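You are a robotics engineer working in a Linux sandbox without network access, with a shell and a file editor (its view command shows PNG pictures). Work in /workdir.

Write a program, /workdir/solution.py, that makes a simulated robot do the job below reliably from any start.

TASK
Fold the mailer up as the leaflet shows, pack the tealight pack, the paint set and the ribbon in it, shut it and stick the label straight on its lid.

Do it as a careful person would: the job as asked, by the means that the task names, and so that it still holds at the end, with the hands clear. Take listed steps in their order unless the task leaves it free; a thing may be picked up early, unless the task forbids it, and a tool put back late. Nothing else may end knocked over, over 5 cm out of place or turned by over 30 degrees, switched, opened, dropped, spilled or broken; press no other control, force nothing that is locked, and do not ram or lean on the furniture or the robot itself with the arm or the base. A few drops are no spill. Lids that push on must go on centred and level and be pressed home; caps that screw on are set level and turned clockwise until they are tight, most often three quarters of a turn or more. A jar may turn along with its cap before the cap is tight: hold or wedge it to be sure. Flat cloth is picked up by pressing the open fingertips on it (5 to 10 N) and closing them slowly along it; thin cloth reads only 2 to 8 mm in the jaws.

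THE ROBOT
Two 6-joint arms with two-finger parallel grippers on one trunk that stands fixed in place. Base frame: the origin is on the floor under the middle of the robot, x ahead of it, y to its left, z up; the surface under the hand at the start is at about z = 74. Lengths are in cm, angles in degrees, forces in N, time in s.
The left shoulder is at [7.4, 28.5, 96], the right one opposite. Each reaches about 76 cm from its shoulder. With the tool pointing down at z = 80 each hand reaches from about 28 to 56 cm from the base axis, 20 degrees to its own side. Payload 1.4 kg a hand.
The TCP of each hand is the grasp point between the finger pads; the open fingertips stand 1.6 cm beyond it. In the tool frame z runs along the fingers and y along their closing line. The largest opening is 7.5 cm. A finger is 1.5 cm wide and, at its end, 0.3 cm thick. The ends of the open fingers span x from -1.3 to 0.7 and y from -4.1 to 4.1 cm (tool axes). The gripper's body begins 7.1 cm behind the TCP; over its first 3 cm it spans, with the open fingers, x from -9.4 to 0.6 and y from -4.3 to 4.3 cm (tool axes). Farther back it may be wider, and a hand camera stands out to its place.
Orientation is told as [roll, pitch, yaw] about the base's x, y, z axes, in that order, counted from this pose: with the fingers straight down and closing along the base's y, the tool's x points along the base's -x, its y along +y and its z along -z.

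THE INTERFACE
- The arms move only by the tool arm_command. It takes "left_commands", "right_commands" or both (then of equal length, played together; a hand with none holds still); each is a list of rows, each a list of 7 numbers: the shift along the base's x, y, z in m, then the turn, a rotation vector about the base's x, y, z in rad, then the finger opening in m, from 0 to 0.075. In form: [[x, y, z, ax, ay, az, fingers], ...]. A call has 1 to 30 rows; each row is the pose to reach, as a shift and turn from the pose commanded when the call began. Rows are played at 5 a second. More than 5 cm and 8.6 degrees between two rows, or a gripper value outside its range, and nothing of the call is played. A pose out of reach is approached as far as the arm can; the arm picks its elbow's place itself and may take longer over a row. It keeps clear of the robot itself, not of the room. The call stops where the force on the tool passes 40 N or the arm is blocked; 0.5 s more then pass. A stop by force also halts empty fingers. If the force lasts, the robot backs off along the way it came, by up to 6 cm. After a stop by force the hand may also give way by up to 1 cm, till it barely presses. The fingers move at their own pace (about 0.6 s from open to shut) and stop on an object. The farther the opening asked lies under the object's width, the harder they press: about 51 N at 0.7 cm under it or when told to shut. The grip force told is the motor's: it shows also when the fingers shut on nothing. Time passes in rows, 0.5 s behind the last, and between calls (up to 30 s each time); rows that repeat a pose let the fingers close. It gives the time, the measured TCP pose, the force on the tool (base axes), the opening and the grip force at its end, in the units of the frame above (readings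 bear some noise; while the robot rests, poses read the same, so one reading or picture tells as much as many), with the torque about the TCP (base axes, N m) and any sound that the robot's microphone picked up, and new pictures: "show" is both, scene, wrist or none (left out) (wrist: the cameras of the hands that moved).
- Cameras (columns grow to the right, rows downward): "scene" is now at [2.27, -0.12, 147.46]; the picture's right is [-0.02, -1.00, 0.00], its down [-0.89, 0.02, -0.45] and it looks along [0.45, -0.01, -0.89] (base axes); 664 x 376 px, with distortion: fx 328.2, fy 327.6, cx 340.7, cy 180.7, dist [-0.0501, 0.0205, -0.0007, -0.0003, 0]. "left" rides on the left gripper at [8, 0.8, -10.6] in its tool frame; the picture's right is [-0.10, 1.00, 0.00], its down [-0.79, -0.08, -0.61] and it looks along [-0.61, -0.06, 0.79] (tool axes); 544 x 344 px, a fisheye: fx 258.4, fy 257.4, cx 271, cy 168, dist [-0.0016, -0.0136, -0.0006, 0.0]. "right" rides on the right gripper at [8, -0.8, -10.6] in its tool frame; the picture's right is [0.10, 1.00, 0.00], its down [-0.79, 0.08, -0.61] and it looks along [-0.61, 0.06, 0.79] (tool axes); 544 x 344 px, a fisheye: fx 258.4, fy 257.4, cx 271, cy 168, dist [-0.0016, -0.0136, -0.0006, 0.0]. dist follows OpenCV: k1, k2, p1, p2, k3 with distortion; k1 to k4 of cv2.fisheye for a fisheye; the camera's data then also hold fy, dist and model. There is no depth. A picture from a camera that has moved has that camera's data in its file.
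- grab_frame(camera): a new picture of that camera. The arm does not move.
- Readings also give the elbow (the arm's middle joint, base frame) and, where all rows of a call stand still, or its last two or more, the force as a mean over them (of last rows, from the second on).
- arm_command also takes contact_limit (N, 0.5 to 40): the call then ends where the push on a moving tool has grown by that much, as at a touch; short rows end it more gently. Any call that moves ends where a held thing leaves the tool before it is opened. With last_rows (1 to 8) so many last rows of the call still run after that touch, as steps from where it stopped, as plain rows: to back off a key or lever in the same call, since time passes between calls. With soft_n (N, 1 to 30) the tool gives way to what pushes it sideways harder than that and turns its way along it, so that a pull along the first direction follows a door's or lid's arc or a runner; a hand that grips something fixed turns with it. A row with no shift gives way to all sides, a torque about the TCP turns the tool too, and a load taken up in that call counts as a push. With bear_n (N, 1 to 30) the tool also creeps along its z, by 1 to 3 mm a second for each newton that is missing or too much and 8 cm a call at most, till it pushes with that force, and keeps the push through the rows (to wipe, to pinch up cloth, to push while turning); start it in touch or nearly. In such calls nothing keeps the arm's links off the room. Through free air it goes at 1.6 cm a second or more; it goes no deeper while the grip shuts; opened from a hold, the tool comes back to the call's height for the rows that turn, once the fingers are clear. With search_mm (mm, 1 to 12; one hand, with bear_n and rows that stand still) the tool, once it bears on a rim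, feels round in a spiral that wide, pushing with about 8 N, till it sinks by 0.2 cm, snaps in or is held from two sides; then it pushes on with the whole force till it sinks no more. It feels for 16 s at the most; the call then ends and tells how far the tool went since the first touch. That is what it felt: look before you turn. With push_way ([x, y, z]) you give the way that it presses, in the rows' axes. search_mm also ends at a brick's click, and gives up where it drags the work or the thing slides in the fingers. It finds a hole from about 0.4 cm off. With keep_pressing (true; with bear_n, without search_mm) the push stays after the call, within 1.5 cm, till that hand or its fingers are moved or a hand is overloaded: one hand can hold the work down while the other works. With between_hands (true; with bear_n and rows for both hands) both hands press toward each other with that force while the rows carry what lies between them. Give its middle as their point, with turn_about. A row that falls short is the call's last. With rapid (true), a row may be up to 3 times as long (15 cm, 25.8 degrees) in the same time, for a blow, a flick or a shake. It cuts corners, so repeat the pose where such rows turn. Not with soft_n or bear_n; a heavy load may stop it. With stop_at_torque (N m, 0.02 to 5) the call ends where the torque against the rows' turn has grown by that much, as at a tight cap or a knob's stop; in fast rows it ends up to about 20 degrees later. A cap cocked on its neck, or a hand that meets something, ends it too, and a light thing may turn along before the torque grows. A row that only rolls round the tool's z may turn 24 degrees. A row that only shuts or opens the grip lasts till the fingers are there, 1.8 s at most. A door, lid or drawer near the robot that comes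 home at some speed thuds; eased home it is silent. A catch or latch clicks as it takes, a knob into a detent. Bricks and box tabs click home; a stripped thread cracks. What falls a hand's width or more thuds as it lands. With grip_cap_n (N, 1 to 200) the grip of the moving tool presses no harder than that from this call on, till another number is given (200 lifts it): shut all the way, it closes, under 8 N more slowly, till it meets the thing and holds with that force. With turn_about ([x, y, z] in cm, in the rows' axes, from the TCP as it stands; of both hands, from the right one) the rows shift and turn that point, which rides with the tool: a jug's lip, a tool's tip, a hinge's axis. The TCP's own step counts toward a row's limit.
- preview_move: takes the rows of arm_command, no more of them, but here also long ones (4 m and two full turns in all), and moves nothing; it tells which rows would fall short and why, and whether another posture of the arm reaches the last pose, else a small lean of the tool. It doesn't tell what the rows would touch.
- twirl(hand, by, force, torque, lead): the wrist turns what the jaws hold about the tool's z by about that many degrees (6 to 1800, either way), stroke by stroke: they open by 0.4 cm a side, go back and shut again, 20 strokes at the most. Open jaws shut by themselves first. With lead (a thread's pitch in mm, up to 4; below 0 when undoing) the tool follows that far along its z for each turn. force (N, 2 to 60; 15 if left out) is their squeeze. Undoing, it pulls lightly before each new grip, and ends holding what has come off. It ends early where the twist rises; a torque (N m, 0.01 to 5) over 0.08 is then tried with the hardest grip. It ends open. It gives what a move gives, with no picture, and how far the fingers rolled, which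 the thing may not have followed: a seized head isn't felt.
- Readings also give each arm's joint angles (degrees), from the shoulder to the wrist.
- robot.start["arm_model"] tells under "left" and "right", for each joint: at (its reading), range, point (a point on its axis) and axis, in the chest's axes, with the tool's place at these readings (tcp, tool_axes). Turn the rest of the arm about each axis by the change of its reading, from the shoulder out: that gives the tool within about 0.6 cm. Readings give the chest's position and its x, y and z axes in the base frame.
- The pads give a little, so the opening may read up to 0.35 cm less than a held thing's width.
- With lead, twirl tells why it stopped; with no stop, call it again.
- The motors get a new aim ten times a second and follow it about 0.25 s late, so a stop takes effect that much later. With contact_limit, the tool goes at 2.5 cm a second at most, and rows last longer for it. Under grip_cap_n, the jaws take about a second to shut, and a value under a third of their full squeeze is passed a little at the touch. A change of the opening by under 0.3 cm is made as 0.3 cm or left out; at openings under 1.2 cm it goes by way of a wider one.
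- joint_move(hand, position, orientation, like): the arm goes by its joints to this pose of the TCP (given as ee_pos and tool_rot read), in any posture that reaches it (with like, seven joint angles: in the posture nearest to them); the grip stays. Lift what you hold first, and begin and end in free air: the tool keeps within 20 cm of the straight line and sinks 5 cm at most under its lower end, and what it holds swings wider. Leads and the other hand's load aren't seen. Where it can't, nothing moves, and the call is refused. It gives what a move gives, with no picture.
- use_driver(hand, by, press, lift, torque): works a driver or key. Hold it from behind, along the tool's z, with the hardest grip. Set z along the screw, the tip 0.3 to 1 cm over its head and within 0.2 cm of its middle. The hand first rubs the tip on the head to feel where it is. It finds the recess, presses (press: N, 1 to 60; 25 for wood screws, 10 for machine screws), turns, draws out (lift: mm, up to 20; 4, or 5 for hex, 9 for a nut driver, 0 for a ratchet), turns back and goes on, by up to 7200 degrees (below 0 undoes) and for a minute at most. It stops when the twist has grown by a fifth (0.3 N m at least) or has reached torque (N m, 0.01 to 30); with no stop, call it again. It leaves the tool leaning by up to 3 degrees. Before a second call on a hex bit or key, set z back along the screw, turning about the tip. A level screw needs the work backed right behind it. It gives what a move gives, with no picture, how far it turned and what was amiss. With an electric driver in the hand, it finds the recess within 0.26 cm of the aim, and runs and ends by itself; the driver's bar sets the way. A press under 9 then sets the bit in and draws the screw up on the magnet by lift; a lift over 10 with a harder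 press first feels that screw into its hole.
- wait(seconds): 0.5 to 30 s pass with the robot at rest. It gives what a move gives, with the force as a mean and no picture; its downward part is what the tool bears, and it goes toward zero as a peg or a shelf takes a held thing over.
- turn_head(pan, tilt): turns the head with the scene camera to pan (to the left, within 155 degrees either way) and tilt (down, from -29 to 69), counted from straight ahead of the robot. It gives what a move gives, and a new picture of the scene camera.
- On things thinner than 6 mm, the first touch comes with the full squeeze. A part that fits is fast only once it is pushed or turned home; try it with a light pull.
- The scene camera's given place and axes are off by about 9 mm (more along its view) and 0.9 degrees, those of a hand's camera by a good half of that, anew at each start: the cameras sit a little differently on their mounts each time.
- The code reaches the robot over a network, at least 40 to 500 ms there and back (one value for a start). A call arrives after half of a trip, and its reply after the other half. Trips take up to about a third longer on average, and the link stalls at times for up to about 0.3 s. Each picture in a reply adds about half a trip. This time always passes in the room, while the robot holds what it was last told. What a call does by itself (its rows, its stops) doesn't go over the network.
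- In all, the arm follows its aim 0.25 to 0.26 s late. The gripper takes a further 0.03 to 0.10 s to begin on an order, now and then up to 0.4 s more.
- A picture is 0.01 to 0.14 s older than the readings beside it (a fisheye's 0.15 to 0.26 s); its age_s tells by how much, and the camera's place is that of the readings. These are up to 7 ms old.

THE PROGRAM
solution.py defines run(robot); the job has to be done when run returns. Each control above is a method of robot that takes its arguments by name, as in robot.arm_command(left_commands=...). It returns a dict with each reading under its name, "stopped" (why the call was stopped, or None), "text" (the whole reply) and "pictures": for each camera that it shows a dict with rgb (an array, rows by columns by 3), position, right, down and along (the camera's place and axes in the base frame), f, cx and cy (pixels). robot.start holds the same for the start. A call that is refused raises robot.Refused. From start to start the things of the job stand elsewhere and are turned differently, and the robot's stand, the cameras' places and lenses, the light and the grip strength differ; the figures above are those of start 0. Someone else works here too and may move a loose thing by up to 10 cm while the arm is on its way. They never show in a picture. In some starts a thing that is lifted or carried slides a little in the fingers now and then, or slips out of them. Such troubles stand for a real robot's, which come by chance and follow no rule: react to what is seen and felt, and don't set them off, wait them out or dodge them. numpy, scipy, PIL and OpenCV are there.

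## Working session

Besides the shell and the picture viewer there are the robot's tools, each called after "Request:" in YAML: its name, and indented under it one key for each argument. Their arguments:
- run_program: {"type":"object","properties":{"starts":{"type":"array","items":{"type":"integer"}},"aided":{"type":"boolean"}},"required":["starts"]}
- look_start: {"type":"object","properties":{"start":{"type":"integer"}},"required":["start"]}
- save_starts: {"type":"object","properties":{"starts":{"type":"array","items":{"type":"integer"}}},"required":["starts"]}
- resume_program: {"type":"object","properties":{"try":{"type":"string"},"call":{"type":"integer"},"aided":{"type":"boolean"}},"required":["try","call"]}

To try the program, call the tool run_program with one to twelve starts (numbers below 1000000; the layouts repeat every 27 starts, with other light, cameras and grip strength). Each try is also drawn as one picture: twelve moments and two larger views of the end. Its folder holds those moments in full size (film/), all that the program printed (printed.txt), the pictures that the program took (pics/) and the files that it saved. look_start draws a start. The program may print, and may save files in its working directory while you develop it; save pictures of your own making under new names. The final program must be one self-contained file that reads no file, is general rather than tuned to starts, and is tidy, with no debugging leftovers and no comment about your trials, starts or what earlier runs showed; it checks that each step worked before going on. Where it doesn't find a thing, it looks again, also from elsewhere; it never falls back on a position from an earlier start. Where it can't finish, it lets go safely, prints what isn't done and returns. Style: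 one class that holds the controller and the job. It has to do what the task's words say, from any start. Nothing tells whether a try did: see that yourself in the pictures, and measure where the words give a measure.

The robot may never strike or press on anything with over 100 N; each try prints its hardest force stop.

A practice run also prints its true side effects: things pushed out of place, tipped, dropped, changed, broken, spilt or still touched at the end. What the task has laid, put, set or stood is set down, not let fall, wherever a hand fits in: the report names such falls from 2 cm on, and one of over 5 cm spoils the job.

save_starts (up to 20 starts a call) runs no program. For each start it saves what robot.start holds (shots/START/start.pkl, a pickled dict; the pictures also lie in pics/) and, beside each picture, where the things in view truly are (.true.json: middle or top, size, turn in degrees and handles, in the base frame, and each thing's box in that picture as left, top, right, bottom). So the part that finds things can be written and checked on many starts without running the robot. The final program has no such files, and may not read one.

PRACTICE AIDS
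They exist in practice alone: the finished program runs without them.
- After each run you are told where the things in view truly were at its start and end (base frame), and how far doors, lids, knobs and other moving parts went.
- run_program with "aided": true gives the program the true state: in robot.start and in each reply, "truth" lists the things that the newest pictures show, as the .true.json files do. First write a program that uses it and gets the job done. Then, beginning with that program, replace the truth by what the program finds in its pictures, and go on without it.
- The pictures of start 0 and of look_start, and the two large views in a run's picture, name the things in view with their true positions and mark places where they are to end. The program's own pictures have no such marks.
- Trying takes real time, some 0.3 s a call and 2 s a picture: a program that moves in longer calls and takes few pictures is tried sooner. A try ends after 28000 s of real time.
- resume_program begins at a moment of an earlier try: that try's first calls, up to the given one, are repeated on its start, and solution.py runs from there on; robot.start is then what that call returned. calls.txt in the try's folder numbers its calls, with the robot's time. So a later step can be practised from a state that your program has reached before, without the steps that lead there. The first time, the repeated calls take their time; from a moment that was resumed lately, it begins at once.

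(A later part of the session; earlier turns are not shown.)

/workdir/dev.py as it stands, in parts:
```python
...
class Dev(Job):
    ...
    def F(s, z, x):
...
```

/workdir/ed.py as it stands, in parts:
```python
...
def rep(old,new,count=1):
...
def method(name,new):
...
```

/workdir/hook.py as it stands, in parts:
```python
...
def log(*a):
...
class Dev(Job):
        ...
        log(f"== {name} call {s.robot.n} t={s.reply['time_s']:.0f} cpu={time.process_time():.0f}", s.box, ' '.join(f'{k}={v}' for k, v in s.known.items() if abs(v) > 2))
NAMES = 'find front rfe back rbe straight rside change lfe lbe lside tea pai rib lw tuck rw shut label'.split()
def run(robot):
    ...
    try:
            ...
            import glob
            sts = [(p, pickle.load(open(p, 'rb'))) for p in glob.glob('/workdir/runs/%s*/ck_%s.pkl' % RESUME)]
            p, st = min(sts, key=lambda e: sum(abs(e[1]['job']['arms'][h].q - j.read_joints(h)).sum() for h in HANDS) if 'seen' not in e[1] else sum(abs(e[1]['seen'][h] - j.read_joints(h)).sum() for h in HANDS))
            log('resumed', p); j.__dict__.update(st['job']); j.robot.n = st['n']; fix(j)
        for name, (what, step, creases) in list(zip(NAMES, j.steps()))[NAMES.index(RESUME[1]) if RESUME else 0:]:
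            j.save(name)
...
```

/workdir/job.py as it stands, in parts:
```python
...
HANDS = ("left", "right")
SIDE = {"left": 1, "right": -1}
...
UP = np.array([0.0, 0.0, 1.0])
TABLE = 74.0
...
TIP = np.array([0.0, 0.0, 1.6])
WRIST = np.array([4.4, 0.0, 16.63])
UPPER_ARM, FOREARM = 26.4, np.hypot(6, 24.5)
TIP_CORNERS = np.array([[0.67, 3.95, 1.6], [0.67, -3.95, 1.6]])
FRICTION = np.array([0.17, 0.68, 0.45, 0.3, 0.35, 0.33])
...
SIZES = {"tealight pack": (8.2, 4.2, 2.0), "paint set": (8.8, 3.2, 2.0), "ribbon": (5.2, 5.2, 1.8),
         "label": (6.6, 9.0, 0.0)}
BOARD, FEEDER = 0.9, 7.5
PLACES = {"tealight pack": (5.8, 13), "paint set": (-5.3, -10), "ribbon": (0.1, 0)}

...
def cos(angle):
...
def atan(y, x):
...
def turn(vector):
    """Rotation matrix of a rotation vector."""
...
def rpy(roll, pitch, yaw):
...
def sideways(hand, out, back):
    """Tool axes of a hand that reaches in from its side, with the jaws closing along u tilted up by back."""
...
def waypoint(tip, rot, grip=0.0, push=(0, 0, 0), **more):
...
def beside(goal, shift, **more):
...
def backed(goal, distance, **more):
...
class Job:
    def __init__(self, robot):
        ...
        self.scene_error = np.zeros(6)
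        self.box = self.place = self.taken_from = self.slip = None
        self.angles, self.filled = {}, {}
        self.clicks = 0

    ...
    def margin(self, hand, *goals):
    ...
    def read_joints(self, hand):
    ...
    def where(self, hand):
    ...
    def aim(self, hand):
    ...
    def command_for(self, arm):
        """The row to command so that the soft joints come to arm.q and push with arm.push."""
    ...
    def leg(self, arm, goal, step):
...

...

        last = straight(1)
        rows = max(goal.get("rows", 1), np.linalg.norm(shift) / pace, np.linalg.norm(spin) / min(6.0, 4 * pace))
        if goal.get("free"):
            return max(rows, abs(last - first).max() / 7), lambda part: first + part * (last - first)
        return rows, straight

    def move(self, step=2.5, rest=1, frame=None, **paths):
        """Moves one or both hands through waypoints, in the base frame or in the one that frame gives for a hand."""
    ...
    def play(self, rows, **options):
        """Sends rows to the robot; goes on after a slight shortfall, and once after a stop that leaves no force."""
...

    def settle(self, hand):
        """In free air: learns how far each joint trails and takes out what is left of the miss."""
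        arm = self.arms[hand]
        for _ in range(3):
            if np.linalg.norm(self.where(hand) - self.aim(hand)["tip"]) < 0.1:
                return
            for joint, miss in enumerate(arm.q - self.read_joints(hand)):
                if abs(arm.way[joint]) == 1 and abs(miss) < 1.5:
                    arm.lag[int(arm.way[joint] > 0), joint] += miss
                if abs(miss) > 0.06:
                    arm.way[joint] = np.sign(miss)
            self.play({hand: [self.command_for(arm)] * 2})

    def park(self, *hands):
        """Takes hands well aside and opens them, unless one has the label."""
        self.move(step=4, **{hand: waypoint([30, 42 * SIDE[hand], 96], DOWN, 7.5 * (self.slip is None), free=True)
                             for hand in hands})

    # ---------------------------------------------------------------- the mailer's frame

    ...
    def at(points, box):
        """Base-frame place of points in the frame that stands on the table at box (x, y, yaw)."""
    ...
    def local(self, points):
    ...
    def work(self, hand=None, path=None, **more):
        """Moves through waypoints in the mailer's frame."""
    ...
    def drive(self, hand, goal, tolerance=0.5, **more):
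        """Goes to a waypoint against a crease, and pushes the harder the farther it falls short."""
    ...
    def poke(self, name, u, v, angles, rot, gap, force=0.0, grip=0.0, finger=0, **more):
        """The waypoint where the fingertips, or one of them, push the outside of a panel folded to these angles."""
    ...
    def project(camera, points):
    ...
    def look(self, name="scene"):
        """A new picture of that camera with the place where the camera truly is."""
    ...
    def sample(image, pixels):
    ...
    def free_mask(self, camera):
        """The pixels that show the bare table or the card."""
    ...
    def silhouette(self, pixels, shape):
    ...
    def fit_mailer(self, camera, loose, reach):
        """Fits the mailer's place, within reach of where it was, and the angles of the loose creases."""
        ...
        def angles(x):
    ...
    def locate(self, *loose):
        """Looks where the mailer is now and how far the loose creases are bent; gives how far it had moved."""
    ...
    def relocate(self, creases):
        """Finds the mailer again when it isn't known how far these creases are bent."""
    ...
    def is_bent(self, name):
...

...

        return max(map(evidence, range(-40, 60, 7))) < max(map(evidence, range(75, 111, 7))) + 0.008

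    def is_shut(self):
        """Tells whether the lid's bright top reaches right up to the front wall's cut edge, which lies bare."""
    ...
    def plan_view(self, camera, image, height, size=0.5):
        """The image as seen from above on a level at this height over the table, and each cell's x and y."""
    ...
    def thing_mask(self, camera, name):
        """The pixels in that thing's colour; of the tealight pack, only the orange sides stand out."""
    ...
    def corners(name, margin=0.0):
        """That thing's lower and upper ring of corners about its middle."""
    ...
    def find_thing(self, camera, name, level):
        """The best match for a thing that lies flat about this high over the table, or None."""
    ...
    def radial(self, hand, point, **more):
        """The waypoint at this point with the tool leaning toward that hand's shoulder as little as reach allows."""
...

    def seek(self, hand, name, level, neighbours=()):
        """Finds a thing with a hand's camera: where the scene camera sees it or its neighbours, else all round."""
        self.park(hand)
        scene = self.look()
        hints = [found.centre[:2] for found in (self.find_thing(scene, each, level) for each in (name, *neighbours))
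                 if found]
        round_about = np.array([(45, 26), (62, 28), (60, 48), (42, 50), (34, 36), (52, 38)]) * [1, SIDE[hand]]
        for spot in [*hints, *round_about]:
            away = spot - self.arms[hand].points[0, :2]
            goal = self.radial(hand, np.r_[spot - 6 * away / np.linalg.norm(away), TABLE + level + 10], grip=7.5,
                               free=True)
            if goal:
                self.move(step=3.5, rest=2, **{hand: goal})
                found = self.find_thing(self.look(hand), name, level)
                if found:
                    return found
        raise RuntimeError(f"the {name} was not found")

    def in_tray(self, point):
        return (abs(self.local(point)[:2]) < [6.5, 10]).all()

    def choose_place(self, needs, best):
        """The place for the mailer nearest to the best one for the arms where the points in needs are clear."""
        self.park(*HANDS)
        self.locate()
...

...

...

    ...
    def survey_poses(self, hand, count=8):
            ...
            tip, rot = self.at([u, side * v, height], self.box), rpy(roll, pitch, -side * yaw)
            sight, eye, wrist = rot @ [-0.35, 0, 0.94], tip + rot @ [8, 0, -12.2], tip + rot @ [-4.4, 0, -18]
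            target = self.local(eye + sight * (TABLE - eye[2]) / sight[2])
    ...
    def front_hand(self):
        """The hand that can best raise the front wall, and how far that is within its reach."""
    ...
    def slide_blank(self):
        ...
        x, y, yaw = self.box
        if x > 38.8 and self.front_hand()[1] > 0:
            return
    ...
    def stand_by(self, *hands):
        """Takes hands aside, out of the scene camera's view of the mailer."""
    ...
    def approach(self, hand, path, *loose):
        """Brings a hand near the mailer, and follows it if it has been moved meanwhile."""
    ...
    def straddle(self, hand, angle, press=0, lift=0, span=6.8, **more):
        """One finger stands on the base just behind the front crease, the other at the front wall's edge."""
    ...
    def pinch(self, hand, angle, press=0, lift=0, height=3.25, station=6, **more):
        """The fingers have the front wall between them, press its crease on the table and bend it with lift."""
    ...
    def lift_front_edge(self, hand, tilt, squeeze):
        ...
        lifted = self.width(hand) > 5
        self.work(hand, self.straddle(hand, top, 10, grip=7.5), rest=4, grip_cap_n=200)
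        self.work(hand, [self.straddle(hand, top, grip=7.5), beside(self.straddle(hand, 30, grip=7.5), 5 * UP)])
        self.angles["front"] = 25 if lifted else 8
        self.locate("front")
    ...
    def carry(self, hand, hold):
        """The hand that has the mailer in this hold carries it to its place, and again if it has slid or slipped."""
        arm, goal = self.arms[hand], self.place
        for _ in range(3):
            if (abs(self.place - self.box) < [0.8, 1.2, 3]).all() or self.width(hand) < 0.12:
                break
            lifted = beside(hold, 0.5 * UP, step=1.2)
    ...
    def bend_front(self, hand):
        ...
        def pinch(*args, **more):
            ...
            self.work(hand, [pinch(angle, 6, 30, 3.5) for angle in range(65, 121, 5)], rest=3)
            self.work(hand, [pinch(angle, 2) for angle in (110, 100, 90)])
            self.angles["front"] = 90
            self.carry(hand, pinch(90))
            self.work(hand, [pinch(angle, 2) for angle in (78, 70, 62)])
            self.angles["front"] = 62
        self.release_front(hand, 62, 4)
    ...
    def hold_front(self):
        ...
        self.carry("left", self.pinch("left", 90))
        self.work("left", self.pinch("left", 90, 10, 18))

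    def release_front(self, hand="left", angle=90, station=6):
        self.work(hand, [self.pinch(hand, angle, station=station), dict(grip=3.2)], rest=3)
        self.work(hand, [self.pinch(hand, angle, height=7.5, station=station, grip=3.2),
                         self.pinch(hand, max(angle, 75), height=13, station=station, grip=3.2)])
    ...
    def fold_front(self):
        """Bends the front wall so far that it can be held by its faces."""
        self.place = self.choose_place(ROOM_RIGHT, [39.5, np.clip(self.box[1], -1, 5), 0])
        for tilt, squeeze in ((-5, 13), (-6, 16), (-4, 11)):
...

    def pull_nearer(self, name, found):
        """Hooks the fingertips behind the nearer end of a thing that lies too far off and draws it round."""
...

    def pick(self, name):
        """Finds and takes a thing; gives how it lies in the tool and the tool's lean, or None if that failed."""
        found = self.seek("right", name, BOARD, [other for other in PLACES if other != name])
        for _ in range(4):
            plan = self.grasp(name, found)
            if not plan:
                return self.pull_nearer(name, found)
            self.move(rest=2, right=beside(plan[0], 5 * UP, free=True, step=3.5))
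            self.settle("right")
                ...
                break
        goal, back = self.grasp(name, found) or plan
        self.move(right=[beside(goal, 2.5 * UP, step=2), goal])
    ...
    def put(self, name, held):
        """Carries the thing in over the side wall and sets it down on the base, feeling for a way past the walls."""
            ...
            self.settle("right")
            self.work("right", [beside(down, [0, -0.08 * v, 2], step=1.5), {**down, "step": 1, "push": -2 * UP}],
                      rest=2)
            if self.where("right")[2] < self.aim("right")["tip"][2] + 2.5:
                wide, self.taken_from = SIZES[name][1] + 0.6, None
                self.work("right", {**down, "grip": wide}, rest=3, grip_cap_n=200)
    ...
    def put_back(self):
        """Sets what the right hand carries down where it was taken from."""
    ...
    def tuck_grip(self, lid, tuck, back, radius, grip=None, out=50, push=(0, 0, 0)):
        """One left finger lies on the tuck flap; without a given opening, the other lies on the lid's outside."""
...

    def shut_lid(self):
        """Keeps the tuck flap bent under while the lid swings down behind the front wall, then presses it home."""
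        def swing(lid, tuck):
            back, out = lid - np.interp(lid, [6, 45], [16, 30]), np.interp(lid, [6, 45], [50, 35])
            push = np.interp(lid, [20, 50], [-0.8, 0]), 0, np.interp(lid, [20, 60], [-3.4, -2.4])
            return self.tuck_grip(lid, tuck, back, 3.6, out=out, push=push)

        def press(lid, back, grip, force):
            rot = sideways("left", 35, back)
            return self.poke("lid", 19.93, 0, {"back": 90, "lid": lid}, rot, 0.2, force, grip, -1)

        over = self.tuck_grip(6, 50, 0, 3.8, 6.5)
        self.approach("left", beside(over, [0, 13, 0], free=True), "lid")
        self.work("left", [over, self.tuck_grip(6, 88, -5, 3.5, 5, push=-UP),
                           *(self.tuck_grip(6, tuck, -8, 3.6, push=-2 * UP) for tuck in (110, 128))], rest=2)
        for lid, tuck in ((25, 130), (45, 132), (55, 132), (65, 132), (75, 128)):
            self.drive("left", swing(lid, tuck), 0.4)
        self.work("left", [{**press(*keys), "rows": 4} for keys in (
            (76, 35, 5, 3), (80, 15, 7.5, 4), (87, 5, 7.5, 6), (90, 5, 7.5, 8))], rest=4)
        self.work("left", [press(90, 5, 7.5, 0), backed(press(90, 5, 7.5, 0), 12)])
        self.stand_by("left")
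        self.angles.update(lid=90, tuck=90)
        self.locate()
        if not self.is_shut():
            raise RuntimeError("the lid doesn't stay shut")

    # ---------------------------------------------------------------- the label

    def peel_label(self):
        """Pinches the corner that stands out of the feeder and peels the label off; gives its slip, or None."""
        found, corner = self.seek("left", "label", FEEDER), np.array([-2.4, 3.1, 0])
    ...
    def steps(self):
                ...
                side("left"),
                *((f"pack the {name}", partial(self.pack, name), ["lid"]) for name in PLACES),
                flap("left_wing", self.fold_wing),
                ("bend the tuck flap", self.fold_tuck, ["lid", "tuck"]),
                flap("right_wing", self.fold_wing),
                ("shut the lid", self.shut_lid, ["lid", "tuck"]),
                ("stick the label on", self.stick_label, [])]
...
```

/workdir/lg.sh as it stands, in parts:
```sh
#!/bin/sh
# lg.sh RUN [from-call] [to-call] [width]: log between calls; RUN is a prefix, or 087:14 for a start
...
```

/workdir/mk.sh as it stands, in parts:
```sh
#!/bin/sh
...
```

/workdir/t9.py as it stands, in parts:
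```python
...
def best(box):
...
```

```bash
cd /workdir; cat > /tmp/e1.py <<'E'
from ed import *
method('settle','''
    def settle(self, hand):
        """Learns how far each joint trails and takes out what is left of the miss, unless the hand is held back."""
        arm, usual = self.arms[hand], np.array([-FRICTION, FRICTION])
        lag, strain = arm.lag.copy(), self.strain(hand)
        for _ in range(3):
            if np.linalg.norm(self.where(hand) - self.aim(hand)["tip"]) < 0.1:
                return
            for joint, miss in enumerate(arm.q - self.read_joints(hand)):
                if abs(arm.way[joint]) == 1 and abs(miss) < 1.5:
                    arm.lag[int(arm.way[joint] > 0), joint] += miss
                if abs(miss) > 0.06:
                    arm.way[joint] = np.sign(miss)
            arm.lag = np.clip(arm.lag, usual - 1, usual + 1)
            self.play({hand: [self.command_for(arm)] * 2})
            if self.strain(hand) > strain + 5:
                arm.lag = lag
                return self.play({hand: [self.command_for(arm)] * 2})
''')
rep('''        rows = max(goal.get("rows", 1), np.linalg.norm(shift) / pace, np.linalg.norm(spin) / min(6.0, 4 * pace))
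        if goal.get("free"):
            return max(rows, abs(last - first).max() / 7), lambda part: first + part * (last - first)
        return rows, straight
''','''        rows = max(goal.get("rows", 1), np.linalg.norm(shift) / pace, np.linalg.norm(spin) / min(6.0, 4 * pace),
                   abs(last - first).max() / 7)
        return rows, (lambda part: first + part * (last - first)) if goal.get("free") else straight
''')
rep('''        self.work(hand, self.straddle(hand, top, 10, grip=7.5), rest=4, grip_cap_n=200)
        self.work(hand, [self.straddle(hand, top, grip=7.5), beside(self.straddle(hand, 30, grip=7.5), 5 * UP)])
''','''        self.work(hand, self.straddle(hand, top, 10, grip=7.5), rest=4)
        self.work(hand, [self.straddle(hand, top, grip=7.5), beside(self.straddle(hand, 30, grip=7.5), 5 * UP)],
                  grip_cap_n=200)
''')
rep('''        arm, goal = self.arms[hand], self.place
        for _ in range(3):
''','''        arm, goal = self.arms[hand], self.place
        hold = beside(hold, (self.local(self.where(hand)) - hold["tip"]) * UP)
        for _ in range(3):
''')
rep('''            self.work(hand, [pinch(angle, 2) for angle in (110, 100, 90)])
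            self.angles["front"] = 90
            self.carry(hand, pinch(90))
            self.work(hand, [pinch(angle, 2) for angle in (78, 70, 62)])
''','''            self.work(hand, [pinch(angle, 0, 0, 3.8) for angle in (110, 100, 90)])
            self.angles["front"], height = 90, self.where(hand)[2] - TABLE
            self.locate()
            self.carry(hand, pinch(90))
            self.work(hand, [pinch(angle, 2, 0, height) for angle in (90, 78, 70, 64)])
''')
rep('''        self.work(hand, [self.pinch(hand, angle, station=station), dict(grip=3.2)], rest=3)
''','''        self.work(hand, [dict(push=(0, 0, 0)), dict(grip=3.2)], rest=3)
''')
rep('''        self.work("left", self.pinch("left", 90, 10, 18))

''','''        self.work("left", self.pinch("left", 87, 10, 16))

''')
rep('''        return max(map(evidence, range(-40, 60, 7))) < max(map(evidence, range(75, 111, 7))) + 0.008''',
'''        return max(map(evidence, range(-40, 66, 7))) < max(map(evidence, range(79, 111, 7))) + 0.008''')
method('choose_place','''
    def choose_place(self, needs, best, swivel=0):
        """The place for the mailer nearest to the best one for the arms where the points in needs are clear.

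        Before the left shoulder, it has to stand farther out and turned to the right by swivel for each cm.
        """
        self.park(*HANDS)
        self.locate()
        camera = self.look()
        rims = self.project(camera, self.at(self.rims(self.angles, 100 * UP), self.box))
        free, x, y = self.plan_view(camera, self.free_mask(camera) + self.silhouette(rims, camera.rgb.shape), 0)
        free = cv2.morphologyEx(np.uint8(free > 0.5), cv2.MORPH_CLOSE, np.ones((3, 3)))
        room = (cv2.distanceTransform(free, cv2.DIST_L2, 5) - cv2.distanceTransform(1 - free, cv2.DIST_L2, 5)) / 2

        def pose(ahead, left):
            return np.array([ahead + 0.35 * max(left - 6, 0), left, best[2] - swivel * max(left - 6, 0)])

        def cost(spot):
            points = self.at(np.c_[needs, np.zeros(len(needs))], pose(*spot))
            clear = self.sample(room, (points[:, 1::-1] - [y[0, 0], x[0, 0]]) * 2).min()
            return 8 * max(0, 1.5 - clear) + np.linalg.norm((spot - best[:2]) * [2, 1])

        return pose(*min(np.mgrid[38:43.1:0.5, -12:16.1:0.5].reshape(2, -1).T, key=cost))
''')
rep('''[39.5, np.clip(self.box[1], -1, 5), 0])''','''[39.5, np.clip(self.box[1], -1, 3), 0], 1.1)''')
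rep('''        if x > 38.8 and self.front_hand()[1] > 0:''','''        if x > 38.8 + 0.3 * max(y - 6, 0) and self.front_hand()[1] > 0:''')
rep('''PLACES = {"tealight pack": (5.8, 13), "paint set": (-5.3, -10), "ribbon": (0.1, 0)}''',
'''PLACES = {"tealight pack": (5.0, 8), "paint set": (-5.5, -8), "ribbon": (-0.5, 0)}''')
method('grasp','''
    def grasp(self, name, centre, yaw):
        """The best waypoint within reach that takes a thing lying there across its width, and its lean, or None."""
        away = centre - self.arms["right"].points[0]
        ahead, options, (_, width, height) = atan(away[1], away[0]), [], SIZES[name]
        for yaw in ahead + np.arange(-60, 61, 20) if name == "ribbon" else [yaw, yaw + 180]:
            for back in range(22, 47, 4):
                for side in (0, -8, 8):
                    spin = turn([0, 0, yaw])
                    goal = waypoint(centre + spin @ [-0.4, 0, 0.55 + abs(side) / 25 - height / 2],
                                    spin @ turn([side, 0, 0]) @ rpy(0, -back, 0), min(width + 2.4, 7.5), step=0.6)
                    clear_of_trunk = (goal["tip"] + goal["rot"] @ CAMERA)[0] > 20.5
                    if clear_of_trunk and self.margin("right", goal, beside(goal, 5 * UP)) > 0.7:
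                        options.append((abs(back - 26) / 2 + abs(side) - cos(yaw - ahead), goal, back))
        return min(options, key=lambda option: option[0])[1:] if options else None
''')
rep('''WRIST = np.array([4.4, 0.0, 16.63])
''','''WRIST = np.array([4.4, 0.0, 16.63])
CAMERA = np.array([8.0, 0.0, -12.2])
''')
rep("tip + rot @ [8, 0, -12.2]","tip + rot @ CAMERA")
method('pull_nearer','''
    def slide_thing(self, name, found):
        """Presses the fingertips on a thing that lies too far off or too near and slides it to where it can be taken."""
        away = (found.centre - self.arms["right"].points[0]) * [1, 1, 0]
        way = -away / np.linalg.norm(away) if found.centre[0] > 40 else np.array([1.0, 0, 0])
        far = 2.5 + next((far for far in range(12) if self.grasp(name, found.centre + far * way, found.yaw)), 8)
        touch = self.radial("right", found.centre + 0.3 * way + SIZES[name][2] / 2 * UP, grip=2.5, step=1)
        if not touch:
            raise RuntimeError(f"the {name} is out of reach")
        self.move(right=beside(touch, 3 * UP, free=True, step=3), rest=2)
        self.settle("right")
        self.move(right=[{**touch, "push": -5 * UP}, beside(touch, far * way, push=2 * way - 5 * UP, step=0.7)], rest=3)
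        self.move(right=[dict(push=(0, 0, 0)), beside(touch, far * way + 5 * UP)])
''')
rep('''    def pick(self, name):
        """Finds and takes a thing; gives how it lies in the tool and the tool's lean, or None if that failed."""
        found = self.seek("right", name, BOARD, [other for other in PLACES if other != name])
        for _ in range(4):
            plan = self.grasp(name, found)
            if not plan:
                return self.pull_nearer(name, found)
''','''    def pick(self, name, found):
        """Takes a thing; gives how it lies in the tool and the tool's lean, or None if that failed."""
        for _ in range(4):
            plan = self.grasp(name, found.centre, found.yaw)
            if not plan:
                return None
''')
rep("goal, back = self.grasp(name, found) or plan","goal, back = self.grasp(name, found.centre, found.yaw) or plan")
rep('''            self.work("right", [beside(down, [0, -0.08 * v, 2], step=1.5), {**down, "step": 1, "push": -2 * UP}],
                      rest=2)
            if self.where("right")[2] < self.aim("right")["tip"][2] + 2.5:
                wide''','''            self.work("right", beside(down, 2.4 * UP, step=1.5), rest=2)
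            if self.where("right")[2] < self.aim("right")["tip"][2] + 1.2:
                self.settle("right")
                self.work("right", {**down, "step": 0.8, "push": -2 * UP}, rest=2)
                wide''')
method('pack','''
    def pack(self):
        """Packs the things one by one; one that can't be reached waits until the others are out of its way."""
        failures, waited = 0, set()
        while self.to_pack:
            name, filling = self.to_pack[0], self.filling()
            self.filled = filling if self.filled is None else self.filled
            if filling > self.filled + 7:
                self.filled, failures = filling, 0
                self.to_pack.pop(0)
                continue
            failures += 1
            if failures > 4:
                raise RuntimeError(f"the {name} didn't get into the mailer")
            found = self.seek("right", name, BOARD, self.to_pack[1:])
            if self.grasp(name, found.centre, found.yaw):
                held = self.pick(name, found)
                if held:
                    self.put(name, held)
                self.put_back()
                self.move(right=dict(grip=7.5), grip_cap_n=200)
            elif found.centre[0] > 40 and len(self.to_pack) > 1 and name not in waited:
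                waited.add(name)
                self.to_pack.append(self.to_pack.pop(0))
            else:
                self.slide_thing(name, found)
''')
rep('''        self.box = self.place = self.taken_from = self.slip = None
        self.angles, self.filled = {}, {}
''','''        self.box = self.place = self.filled = self.taken_from = self.slip = None
        self.angles, self.to_pack = {}, list(PLACES)
''')
rep('''                *((f"pack the {name}", partial(self.pack, name), ["lid"]) for name in PLACES),
''','''                ("pack the three things", self.pack, ["lid"]),
''')
E
python3 /tmp/e1.py; sed -i 's/lside tea pai rib lw/lside tea lw/' hook.py; cat > t16.py <<'E'
import pickle,numpy as np,job,glob
from job import *
class R: pass
r=R(); r.start=pickle.load(open('shots/0/start.pkl','rb')); j=Job(r)
for f in sorted(glob.glob('runs/106_start7/snap_*_go_scene.pkl')):
    s=pickle.load(open(f,'rb')); j.box=s['box']; j.angles={**s['angles'],'tuck':79}; j.look=lambda *a:s['camera']
    j.relocate(['lid']); print(f,s['known']['L'],s['known']['T'],j.angles['lid'])
    for L in (20,30,40,45,50,55,60,70,90):
        j.angles['lid']=L; ft=j.fit_mailer(s['camera'],[],2); print('  ',L,ft.matched,ft.wrong,end='')
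    print()
E
./mk.sh; python3 t16.py
```

```text
runs/106_start7/snap_783_go_scene.pkl 45 80 29.703404904580093
   20 186 101   30 344 4   40 249 1   45 248 1   50 243 1   55 234 6   60 233 7   70 262 1   90 194 3
runs/106_start7/snap_832_go_scene.pkl 54 63 28.0125678816511
   20 138 74   30 226 1   40 167 0   45 176 0   50 174 0   55 168 0   60 196 0   70 146 0   90 151 1
runs/106_start7/snap_882_go_scene.pkl 54 64 23.880275249543367
   20 119 4   30 179 0   40 174 0   45 183 0   50 176 0   55 167 0   60 177 0   70 146 0   90 148 0
```

```bash
cd /workdir; cat > /tmp/e2.py <<'E'
from ed import *
method('shut_lid','''
    def shut_lid(self):
        """Keeps the tuck flap bent under while the lid swings down behind the front wall, then presses it home."""
        def swing(lid, tuck, grip=None, back=0):
            back += lid - np.interp(lid, [6, 45], [16, 30])
            push = np.interp(lid, [20, 50], [-0.8, 0]), 0, np.interp(lid, [20, 60], [-3.4, -2.4])
            return self.tuck_grip(lid, tuck, back, 3.6, grip, np.interp(lid, [6, 45], [50, 35]), push)

        def press(lid, back, grip, force):
            rot = sideways("left", 35, back)
            return self.poke("lid", 19.93, 0, {"back": 90, "lid": lid}, rot, 0.2, force, grip, -1)

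        self.locate("lid")
        start = 6 if self.angles["lid"] < 18 else 48
        over = beside(swing(start, 50, 6.5, 10), 0.2 * UP)
        self.approach("left", beside(over, [0, 13, 0], free=True))
        self.work("left", [over, {**swing(start, 88, 5, 5), "push": -UP},
                           *({**swing(start, tuck, back=2), "push": -2 * UP} for tuck in (110, 128))], rest=2)
        for lid, tuck in ((25, 130), (45, 132), (55, 132), (65, 132), (75, 128)):
            if lid > start:
                self.drive("left", swing(lid, tuck), 0.4)
        self.work("left", [{**press(*keys), "rows": 4} for keys in (
            (76, 35, 5, 3), (80, 15, 7.5, 4), (87, 5, 7.5, 6), (90, 5, 7.5, 8))], rest=4)
        self.work("left", [press(90, 5, 7.5, 0), backed(press(90, 5, 7.5, 0), 12)])
        self.stand_by("left")
        self.angles["lid"] = 90
        self.locate()
        if not self.is_shut():
            raise RuntimeError("the lid doesn't stay shut")
''')
rep('''self.shut_lid, ["lid", "tuck"])''','''self.shut_lid, ["lid"])''')
s=open('hook.py').read()
s=s.replace("for p in glob.glob('/workdir/runs/%s*/ck_%s.pkl' % RESUME)]","for r in (RESUME if isinstance(RESUME, list) else [RESUME]) for p in glob.glob('/workdir/runs/%s*/ck_%s.pkl' % r)]")
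s=s.replace("log('resumed', p);","first = p.split('ck_')[1][:-4]; first = {'pai': 'tea', 'rib': 'tea'}.get(first, first); log('resumed', p); st['job']['filled'] = None if isinstance(st['job'].get('filled'), dict) else st['job'].get('filled');")
s=s.replace("NAMES.index(RESUME[1]) if RESUME","NAMES.index(first) if RESUME")
open('hook.py','w').write(s)
E
python3 /tmp/e2.py; grep -h '^== tea' runs/106_start{10,22,7}/log.txt | cut -c1-40; cat > exp.py <<'E'
RESUME=[('106_start10','tea'),('106_start22','tea'),('106_start7','shut')]
UNTIL='lw'
def extra(j):
    pass
E
./mk.sh; awk 'length>120' job.py
```

```text
== tea call 479 t=548 cpu=23 [39.35 -9.1
== tea call 358 t=476 cpu=20 [39.45 -0.1
== tea call 385 t=494 cpu=21 [ 39.73 -10
        """Presses the fingertips on a thing that lies too far off or too near and slides it to where it can be taken."""
```

Request:
resume_program:
  try: "106_start22"
  call: 358
  aided: true

```text
start 22: the program ran to its end; ended at 920 s after 478 calls; force stops 0; side effects: none; picture: runs/107_start22/film.png
truly, at the start (base frame, cm): mailer middle [35.7, -5.8, 74.1], turned -96.0 degrees; tealight pack middle [65.2, -32.5, 75.9], turned 87.0 degrees; mailer inside top [36.1, -5.8, 74.3], turned -96.0 degrees; paint set middle [56.2, -31.5, 75.9], turned 80.0 degrees; ribbon middle [47.3, -30.5, 75.8], turned 84.0 degrees; label middle [44.5, 36.0, 81.5], turned -90.0 degrees; mailer left front ear middle [28.2, 7.0, 74.1], turned to -0.0 degrees (shut 90.0, open 0.0); mailer front wall middle [27.0, -4.9, 74.1], turned to 0.0 degrees (shut 90.0, open 0.0); mailer left outer wall middle [37.0, 7.2, 74.1], turned to -0.0 degrees (shut 90.0, open 0.0); mailer left wall top middle [37.3, 10.7, 74.1], turned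 to 0.0 degrees (shut 90.0, open 0.0); mailer left inner wall middle [37.6, 14.1, 74.1], turned to 0.0 degrees (shut 90.0, open 0.0); mailer left back ear middle [45.5, 5.3, 74.1], turned to 0.0 degrees (shut 90.0, open 0.0); mailer right front ear middle [25.9, -16.9, 74.1], turned to -0.0 degrees (shut 90.0, open 0.0); mailer back wall middle [44.5, -6.6, 74.1], turned to -0.0 degrees (shut 90.0, open 0.0); mailer right outer wall middle [34.5, -18.7, 74.1], turned to -0.0 degrees (shut 90.0, open 0.0); mailer right wall top middle [34.1, -22.2, 74.1], turned to 0.0 degrees (shut 90.0, open 0.0)
truly, at the end (base frame, cm): mailer middle [40.0, 0.4, 74.1], turned -90.0 degrees; tealight pack middle [65.2, -32.5, 75.9], turned 87.0 degrees; mailer inside top [40.4, 0.4, 74.3], turned -90.0 degrees; paint set middle [39.7, -5.6, 75.3], turned -1.0 degrees; ribbon middle [40.2, -0.4, 75.2], turned 85.0 degrees; label middle [44.5, 36.0, 81.5], turned -90.0 degrees; label feeder middle [49.5, 36.0, 77.7], turned -90.0 degrees; project board middle [56.2, -31.5, 74.4], turned 84.0 degrees; mailer left lid wing middle [47.1, 11.5, 85.8], turned to 1.3 degrees (shut 90.0, open 0.0); mailer right lid wing middle [47.3, -10.6, 85.8], turned to -3.4 degrees (shut 90.0, open 0.0); mailer left wall top middle [39.9, 9.9, 80.4], turned to 90.6 degrees (shut 90.0, open 0.0); mailer right wall top middle [40.0, -9.1, 80.5], turned to 90.4 degrees (shut 90.0, open 0.0); mailer left front ear middle [36.8, 9.9, 77.2], turned to 89.5 degrees (shut 90.0, open 0.0); mailer left outer wall middle [39.9, 10.3, 77.3], turned to 89.6 degrees (shut 90.0, open 0.0); mailer right front ear middle [36.8, -9.1, 77.2], turned to 89.5 degrees (shut 90.0, open 0.0); mailer right outer wall middle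 [40.0, -9.4, 77.3], turned to 89.6 degrees (shut 90.0, open 0.0)
truly, parts that move: mailer left front ear turns from 90 (shut) to 0 (open) degrees: -0 at the start, -0.4 to 172 on the way, 89.5 at the end; mailer front wall turns from 90 (shut) to 0 (open) degrees: 0 at the start, 0 to 118.1 on the way, 89.2 at the end; mailer left outer wall turns from 90 (shut) to 0 (open) degrees: -0 at the start, -0 to 90.4 on the way, 89.6 at the end; mailer left wall top turns from 90 (shut) to 0 (open) degrees: 0 at the start, 0 to 97.7 on the way, 90.6 at the end; mailer left inner wall turns from 90 (shut) to 0 (open) degrees: 0 at the start, 0 to 104.5 on the way, 88.8 at the end; mailer left back ear turns from 90 (shut) to 0 (open) degrees: 0 at the start, -41.4 to 171.9 on the way, 89.5 at the end; mailer right front ear turns from 90 (shut) to 0 (open) degrees: -0 at the start, -6.3 to 171.5 on the way, 89.5 at the end; mailer back wall turns from 90 (shut) to 0 (open) degrees: -0 at the start, -1 to 162.4 on the way, 89.3 at the end
Trying to pack the three things: the tealight pack didn't get into the mailer.
Trying to pack the three things: the tealight pack didn't get into the mailer.
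Trying to pack the three things: the tealight pack didn't get into the mailer.
```

Request:
resume_program:
  try: "106_start7"
  call: 747
  aided: true

```text
start 7: the program ran to its end; ended at 1128 s after 215 calls; force stops 0; side effects: none; picture: runs/108_start7/film.png
truly, at the start (base frame, cm): mailer middle [33.3, -5.3, 74.1], turned -104.0 degrees; tealight pack middle [56.0, -35.9, 75.9], turned 107.0 degrees; mailer inside top [33.7, -5.4, 74.3], turned -104.0 degrees; paint set middle [47.3, -38.0, 75.9], turned 100.0 degrees; ribbon middle [38.6, -40.1, 75.8], turned 104.0 degrees; label middle [39.5, 31.0, 81.5], turned -90.0 degrees; mailer front wall middle [24.8, -3.3, 74.1], turned to 0.0 degrees (shut 90.0, open 0.0); mailer left front ear middle [27.7, 8.4, 74.1], turned to -0.0 degrees (shut 90.0, open 0.0); mailer left outer wall middle [36.4, 7.3, 74.1], turned to -0.0 degrees (shut 90.0, open 0.0); mailer left wall top middle [37.2, 10.7, 74.1], turned to 0.0 degrees (shut 90.0, open 0.0); mailer left inner wall middle [38.0, 14.0, 74.1], turned to 0.0 degrees (shut 90.0, open 0.0); mailer back wall middle [41.9, -7.4, 74.1], turned to -0.0 degrees (shut 90.0, open 0.0); mailer left back ear middle [44.6, 4.3, 74.1], turned to 0.0 degrees (shut 90.0, open 0.0); mailer right front ear middle [22.1, -15.0, 74.1], turned to -0.0 degrees (shut 90.0, open 0.0); mailer right outer wall middle [30.3, -18.0, 74.1], turned to -0.0 degrees (shut 90.0, open 0.0); mailer right wall top middle [29.4, -21.4, 74.1], turned to 0.0 degrees (shut 90.0, open 0.0)
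truly, at the end (base frame, cm): mailer middle [42.1, -6.8, 74.1], turned -95.0 degrees; tealight pack middle [43.6, -1.3, 75.3], turned 177.0 degrees; ribbon middle [42.1, -6.9, 75.2], turned 115.0 degrees; label middle [40.3, -3.0, 86.1], turned -93.0 degrees; label feeder middle [44.5, 31.0, 77.7], turned -90.0 degrees; project board middle [47.3, -38.0, 74.4], turned 104.0 degrees; mailer right lid wing middle [41.0, -15.4, 81.7], turned to 91.0 degrees (shut 90.0, open 0.0); mailer right wall top middle [41.3, -16.3, 80.5], turned to 88.0 degrees (shut 90.0, open 0.0); mailer right outer wall middle [41.2, -16.6, 77.3], turned to 89.6 degrees (shut 90.0, open 0.0); mailer tuck flap middle [36.2, -6.2, 85.4], turned to 63.5 degrees (shut 90.0, open 0.0); yellow t-shirt middle [56.7, -62.9, 77.4], its own corners (two of the hem, then the upper outer ends) [[66.4, -59.7, 74.3], [57.1, -59.4, 74.1], [49.8, -55.7, 74.4], [60.1, -72.5, 74.1]], the middle of its top edge [47.2, -67.0, 75.1], 23% lying open; mailer lid middle [43.1, -6.9, 83.6], turned to 53.8 degrees (shut 90.0, open 0.0); mailer front wall middle [36.6, -6.3, 77.3], turned to 90.8 degrees (shut 90.0, open 0.0); mailer back wall middle [47.7, -7.3, 77.3], turned to 91.2 degrees (shut 90.0, open 0.0); mailer left wall top middle [43.0, 2.7, 80.4], turned to 91.3 degrees (shut 90.0, open 0.0)
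truly, parts that move: mailer front wall turns from 90 (shut) to 0 (open) degrees: 0 at the start, 0 to 120 on the way, 90.8 at the end; mailer left front ear turns from 90 (shut) to 0 (open) degrees: -0 at the start, -0.3 to 170.1 on the way, 89.5 at the end; mailer left outer wall turns from 90 (shut) to 0 (open) degrees: -0 at the start, -0 to 90.4 on the way, 89.6 at the end; mailer left wall top turns from 90 (shut) to 0 (open) degrees: 0 at the start, 0 to 97.8 on the way, 91.3 at the end; mailer left inner wall turns from 90 (shut) to 0 (open) degrees: 0 at the start, 0 to 109.4 on the way, 88 at the end; mailer back wall turns from 90 (shut) to 0 (open) degrees: -0 at the start, -0.2 to 162.2 on the way, 91.2 at the end; mailer left back ear turns from 90 (shut) to 0 (open) degrees: 0 at the start, -40.6 to 171.8 on the way, 89.5 at the end; mailer right front ear turns from 90 (shut) to 0 (open) degrees: -0 at the start, -0 to 172 on the way, 89.5 at the end
Trying to stick the label on: the label isn't straight on the lid.
Trying to stick the label on: the label was not found.
Trying to stick the label on: the label was not found.
```

```bash
cd /workdir; ./lg.sh 108:7 747 830 150 | grep -v 'let_go\|fit 2'; ./lg.sh 107:22 358 560 170 | grep 'put:\|slide_thing\|filling\|pick' | head -42
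```

```text
[750] shut_lid:1516  L=1 | d[-0.0,-0.1,1] L[5.0,12.8,19.7]F[-2,0,1]g6.5/0
[753] shut_lid:1517  T=124 L=9 | d[-0.0,-0.2,1] L[3.3,-0.2,15.2]F[-1,1,2]g3.3/0
[755] shut_lid:1521  T=130 L=22 | d[-0.0,-0.2,1] L[1.1,-0.4,13.7]F[1,-1,4]g3.3/2
[757] shut_lid:1521  T=136 L=35 | d[-0.0,-0.2,1] L[-0.2,-0.5,11.7]F[0,0,3]g3.6/2
[759] shut_lid:1521   | d[-0.0,-0.2,1] L[-0.3,-0.5,11.6]F[1,0,4]g3.6/2
[761] shut_lid:1521   | d[-0.1,-0.1,1] L[-0.3,-0.4,11.6]F[1,0,4]g3.6/2
[763] shut_lid:1521   | d[-0.1,-0.1,1] L[-0.4,-0.4,11.6]F[0,0,5]g3.6/3
[765] shut_lid:1521  L=37 | d[-0.1,-0.1,1] L[-0.5,-0.4,11.4]F[1,0,4]g3.6/3
[767] shut_lid:1521  L=47 | d[-0.1,-0.1,1] L[-1.3,-0.4,10.4]F[2,-2,2]g3.6/3
[769] shut_lid:1521   | d[-0.1,-0.1,1] L[-1.3,-0.4,10.3]F[2,0,3]g3.6/3
[771] shut_lid:1521  L=58 | d[-0.0,-0.1,1] L[-1.9,-0.3,9.1]F[-1,1,4]g3.6/3
[773] shut_lid:1521   | d[-0.0,-0.1,1] L[-1.9,-0.3,9.0]F[-1,1,4]g3.6/4
[775] shut_lid:1521  L=60 | d[-0.0,-0.1,1] L[-2.0,-0.3,8.9]F[-2,2,5]g3.6/3
[777] shut_lid:1521  L=72 | d[-0.0,-0.1,1] L[-2.4,-0.3,7.4]F[1,0,3]g3.6/4
[779] shut_lid:1522  L=76 T=80 | d[-1.3,0.0,1] L[-4.5,-0.4,7.1]F[-2,1,10]g7.5/0
[781] shut_lid:1524  L=44 | d[-2.3,0.6,2] L[-6.5,6.6,16.2]F[1,0,0]g7.5/0
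[783] shut_lid:1525   | d[-2.3,0.6,2] L[-3.2,27.8,17.2]F[1,0,-1]g0.0/39
    is_shut True
== label call 785 t=903 cpu=3 [38.11 -5.78  1.25] ri=91 rt=88 ro=90 rbe=90 rw=91 rfe=90 li=88 lbe=90 lo=90 lt=91 lw=95 B=91 L=44 lfe=90 F=90 T=80
[787] seek:749   | d[-0.3,-0.4,-1] L[-6.8,47.9,21.8]F[-1,-1,0]g7.5/0
[790] seek:759   | d[-0.3,-0.4,-1] L[-3.7,36.4,17.3]F[0,0,-1]g7.5/0
[793] go:1538   | d[-0.3,-0.4,-1] L[-6.2,42.2,12.3]F[0,0,1]g2.4/0
[797] go:1538   | d[-0.3,-0.4,-1] L[-2.5,40.0,7.7]F[0,0,1]g2.4/0 PV1:left : row 7, 8, 9, 10, 11, 12 (row 7:  the robot's body
[805] go:1538   | d[-0.3,-0.4,-1] L[-0.1,40.7,7.6]F[-1,0,1]g2.4/0
[813] peel_label:1562   | d[-0.3,-0.4,-1] L[-0.1,40.0,7.8]F[0,-2,2]g0.0/56
[815] go:1538   | d[-0.3,-0.4,-1] L[0.0,39.8,8.2]F[1,1,-3]g0.0/56
[817] go:1538   | d[-0.3,-0.4,-1] L[0.2,39.6,9.0]F[0,-1,0]g0.0/56
[819] go:1538   | d[-0.3,-0.4,-1] L[0.0,39.1,9.6]F[0,0,-1]g0.0/56
[821] go:1538   | d[-0.3,-0.4,-1] L[-3.1,34.0,20.0]F[1,1,0]g0.0/56
[823] label_slip:1620   | d[-0.3,-0.4,-1] L[4.2,15.6,22.4]F[-2,0,-1]g0.0/56
    slip [-0.05  0.34  1.23] [(array([-0.21, -2.68, -1.85]), -89.0, 99)]
    filling 0.0 [('tealight pack', [25.3, -32.8, 1.9], 87.0, 0), ('paint set', [16.3, -31.8, 1.9], 80.0, 0), ('ribbon', [7.4, -30.8, 1.8], 84.0, 0)]
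    filling 0.0 [('tealight pack', [25.3, -32.8, 1.9], 87.0, 0), ('paint set', [16.3, -31.8, 1.9], 80.0, 0), ('ribbon', [7.4, -30.8, 1.8], 84.0, 0)]
[390] pick:1317   | d[0.0,0.0,-0] R[16.7,-32.3,6.8]F[-2,1,0]g5.7/0
[399] pick:1325   | d[0.0,0.0,-0] R[16.2,-32.3,1.7]F[-2,1,0]g5.7/0
[401] pick:1330   | d[0.0,0.0,-0] R[16.4,-32.3,1.6]F[1,-1,1]g3.1/12
[403] pick:1332   | d[0.0,0.0,-0] R[16.9,-32.4,6.9]F[1,0,1]g3.1/13
[405] put:1355   | d[0.0,0.0,-0] R[16.6,-33.5,11.6]F[0,0,-2]g3.1/12
[407] put:1356   | d[0.0,0.0,-0] R[-1.4,-23.1,9.9]F[2,1,-1]g3.1/13
[410] put:1362   | d[0.0,0.0,0] R[0.6,-3.5,9.0]F[-1,-1,0]g3.1/12
[416] put:1364   | d[0.0,0.0,0] R[0.4,-5.7,3.5]F[0,0,0]g3.1/13
[422] put:1367   | d[0.0,0.0,0] R[-0.2,-5.9,0.8]F[0,0,2]g3.1/12
[424] put:1369   | d[0.0,0.1,0] R[-0.1,-6.0,0.8]F[-1,-1,1]g3.8/0
[426] put:1370   | d[0.0,0.1,0] R[-2.4,-3.4,10.5]F[0,0,-1]g3.8/0
[428] put:1373   | d[0.0,0.1,0] R[-0.8,-23.2,10.1]F[2,0,0]g0.0/44
    filling 28.698898 [('tealight pack', [25.3, -32.8, 1.9], 87.0, 0), ('paint set', [-0.3, -5.7, 1.3], -2.0, 0), ('ribbon', [7.4, -30.9, 1.8], 84.0, 0)]
    filling 28.694748 [('tealight pack', [25.3, -32.8, 1.9], 87.0, 0), ('paint set', [-0.3, -5.7, 1.3], -2.0, 0), ('ribbon', [7.4, -30.9, 1.8], 84.0, 0)]
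[450] pick:1317   | d[0.0,0.1,0] R[7.2,-30.8,6.7]F[0,0,-1]g7.5/0
[459] pick:1325   | d[0.0,0.1,0] R[7.1,-31.0,1.4]F[1,0,0]g7.5/0
[461] pick:1330   | d[0.0,0.1,0] R[7.1,-31.0,1.4]F[-1,0,3]g5.1/8
[463] pick:1332   | d[0.0,0.1,0] R[7.3,-30.9,6.3]F[0,0,-1]g5.1/9
[465] put:1355   | d[0.0,0.1,0] R[6.4,-31.0,11.1]F[0,0,-1]g5.1/9
[467] put:1356   | d[0.0,0.1,0] R[-0.8,-23.0,10.0]F[0,-1,0]g5.1/9
[470] put:1362   | d[0.0,0.1,0] R[0.3,-0.6,8.0]F[-2,-1,0]g5.1/9
[478] put:1364   | d[0.0,0.1,0] R[0.2,-0.6,3.4]F[1,0,0]g5.1/8
[486] put:1367   | d[0.0,0.1,0] R[-0.1,-0.9,0.6]F[1,0,1]g5.1/8
[488] put:1369   | d[0.0,-0.0,0] R[0.4,-0.5,0.8]F[-1,0,0]g5.8/0
[490] put:1370   | d[0.0,-0.0,0] R[-2.3,-0.5,10.5]F[0,0,-1]g5.8/0
[492] put:1373   | d[0.0,-0.0,0] R[-0.7,-23.0,10.6]F[2,1,-1]g0.0/44
    filling 47.16002 [('tealight pack', [25.2, -32.8, 1.9], 87.0, 0), ('paint set', [-0.3, -5.9, 1.3], -1.0, 0), ('ribbon', [0.2, -0.7, 1.2], 85.0, 0)]
    filling 47.09647 [('tealight pack', [25.2, -32.8, 1.9], 87.0, 0), ('paint set', [-0.3, -6.0, 1.3], -1.0, 0), ('ribbon', [0.2, -0.8, 1.2], 85.0, 0)]
[514] pick:1317   | d[0.0,0.0,-0] R[27.6,-31.2,6.8]F[-3,0,0]g6.6/0
    filling 47.164097 [('tealight pack', [25.2, -32.9, 1.9], 87.0, 0), ('paint set', [-0.3, -6.0, 1.3], -1.0, 0), ('ribbon', [0.2, -0.8, 1.2], 85.0, 0)]
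[537] pick:1317   | d[0.0,0.0,-0] R[27.6,-31.4,7.8]F[-3,1,0]g6.6/0
    filling 47.086533 [('tealight pack', [25.2, -32.8, 1.9], 87.0, 0), ('paint set', [-0.3, -5.9, 1.3], -1.0, 0), ('ribbon', [0.2, -0.7, 1.2], 85.0, 0)]
[560] pick:1317   | d[0.0,0.1,-0] R[27.5,-31.4,7.2]F[2,0,-1]g6.6/0
```

```bash
cd /workdir; ls runs/107_start22 | grep 'snap_5[01]'; cat > t17.py <<'E'
import pickle,numpy as np,job,glob,sys
from job import *
class R: pass
r=R(); r.start=pickle.load(open('shots/0/start.pkl','rb')); j=Job(r)
np.set_printoptions(suppress=True,precision=1)
name=sys.argv[1]; ims=[]
for f in sum([sorted(glob.glob(g)) for g in sys.argv[2:]],[]):
    s=pickle.load(open(f,'rb')); j.box=s['box']; c=s['camera']; F=j.find_thing(c,name,BOARD); im=c.rgb[...,::-1].copy()
    t=[t for t in s['truth'] if t['name']==name]
    print(f,F and (F.centre,round(F.yaw),round(F.score,2)),t and (np.array(t[0]['centre'])-np.r_[s['gauge'][:2],0],t[0]['yaw']))
    m=j.thing_mask(c,name); cv2.drawContours(im,cv2.findContours(m,cv2.RETR_LIST,1)[0],-1,(255,0,0),1)
    if F:
        for ring in j.corners(name): cv2.polylines(im,[np.int32(j.project(c,ring@F.rot.T+F.centre))],True,(0,255,0))
    ims.append(cv2.resize(im,(544,344)))
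cv2.imwrite('view/a.png',np.hstack(ims[:4]))
E
python3 t17.py 'tealight pack' 'runs/107_start22/snap_37*right*' 'runs/107_start22/snap_5[01]*right*'
```

```text
snap_500_filling_scene.pkl
snap_503_choose_place_scene.pkl
snap_504_choose_place_scene.pkl
snap_505_filling_scene.pkl
snap_506_filling_scene.pkl
snap_509_seek_scene.pkl
snap_512_seek_right.pkl
runs/107_start22/snap_376_seek_right.pkl (array([ 65.1, -32.9,  75.9]), 88, np.float64(0.73)) (array([ 64.8, -32.7,  75.9]), 87.0)
runs/107_start22/snap_512_seek_right.pkl (array([ 67.2, -31.2,  75.9]), -4, np.float64(0.7)) (array([ 64.8, -32.7,  75.9]), 87.0)
```

View /workdir/view/a.png

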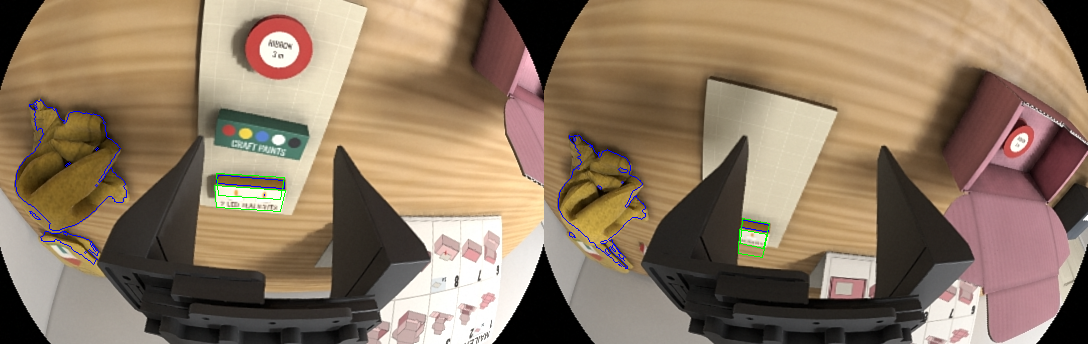

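```bash
cd /workdir; cat > /tmp/e3.py <<'E'
from ed import *
method('seek','''
    def seek(self, hand, name, level, neighbours=()):
        """Gets a hand's camera right over a thing: where the scene camera sees it or its neighbours, else all round."""
        self.park(hand)
        scene = self.look()
        spots = [found.centre[:2] for found in (self.find_thing(scene, each, level) for each in (name, *neighbours))
                 if found]
        spots += list(np.array([(45, 26), (62, 28), (60, 48), (42, 50), (34, 36), (52, 38)]) * [1, SIDE[hand]])
        for spot in spots:
            for _ in range(3):
                away = spot - self.arms[hand].points[0, :2]
                goal = self.radial(hand, np.r_[spot - 6 * away / np.linalg.norm(away), TABLE + level + 10], grip=7.5,
                                   free=True)
                if not goal:
                    break
                self.move(step=3.5, rest=2, **{hand: goal})
                found = self.find_thing(self.look(hand), name, level)
                if not found:
                    break
                if np.linalg.norm(found.centre[:2] - spot) < 3:
                    return found
                spot = found.centre[:2]
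        raise RuntimeError(f"the {name} was not found")
''')
rep('''"""Presses the fingertips on a thing that lies too far off or too near and slides it to where it can be taken."""''',
'''"""Presses the fingertips on a thing that lies too far off or too near and slides it within reach."""''')
E
python3 /tmp/e3.py; cat > exp.py <<'E'
RESUME=[('106_start10','tea'),('106_start22','tea'),('106_start7','shut'),('106_start25','shut')]
UNTIL='lw'
def _shut(s):
    for h in HANDS: s.look(h)
    s.stand_by('right'); s.look('right'); s.look()
    raise KeyboardInterrupt
Dev.is_shut=_shut
E
./mk.sh; awk 'length>120' job.py
```

```text
(no output)
```

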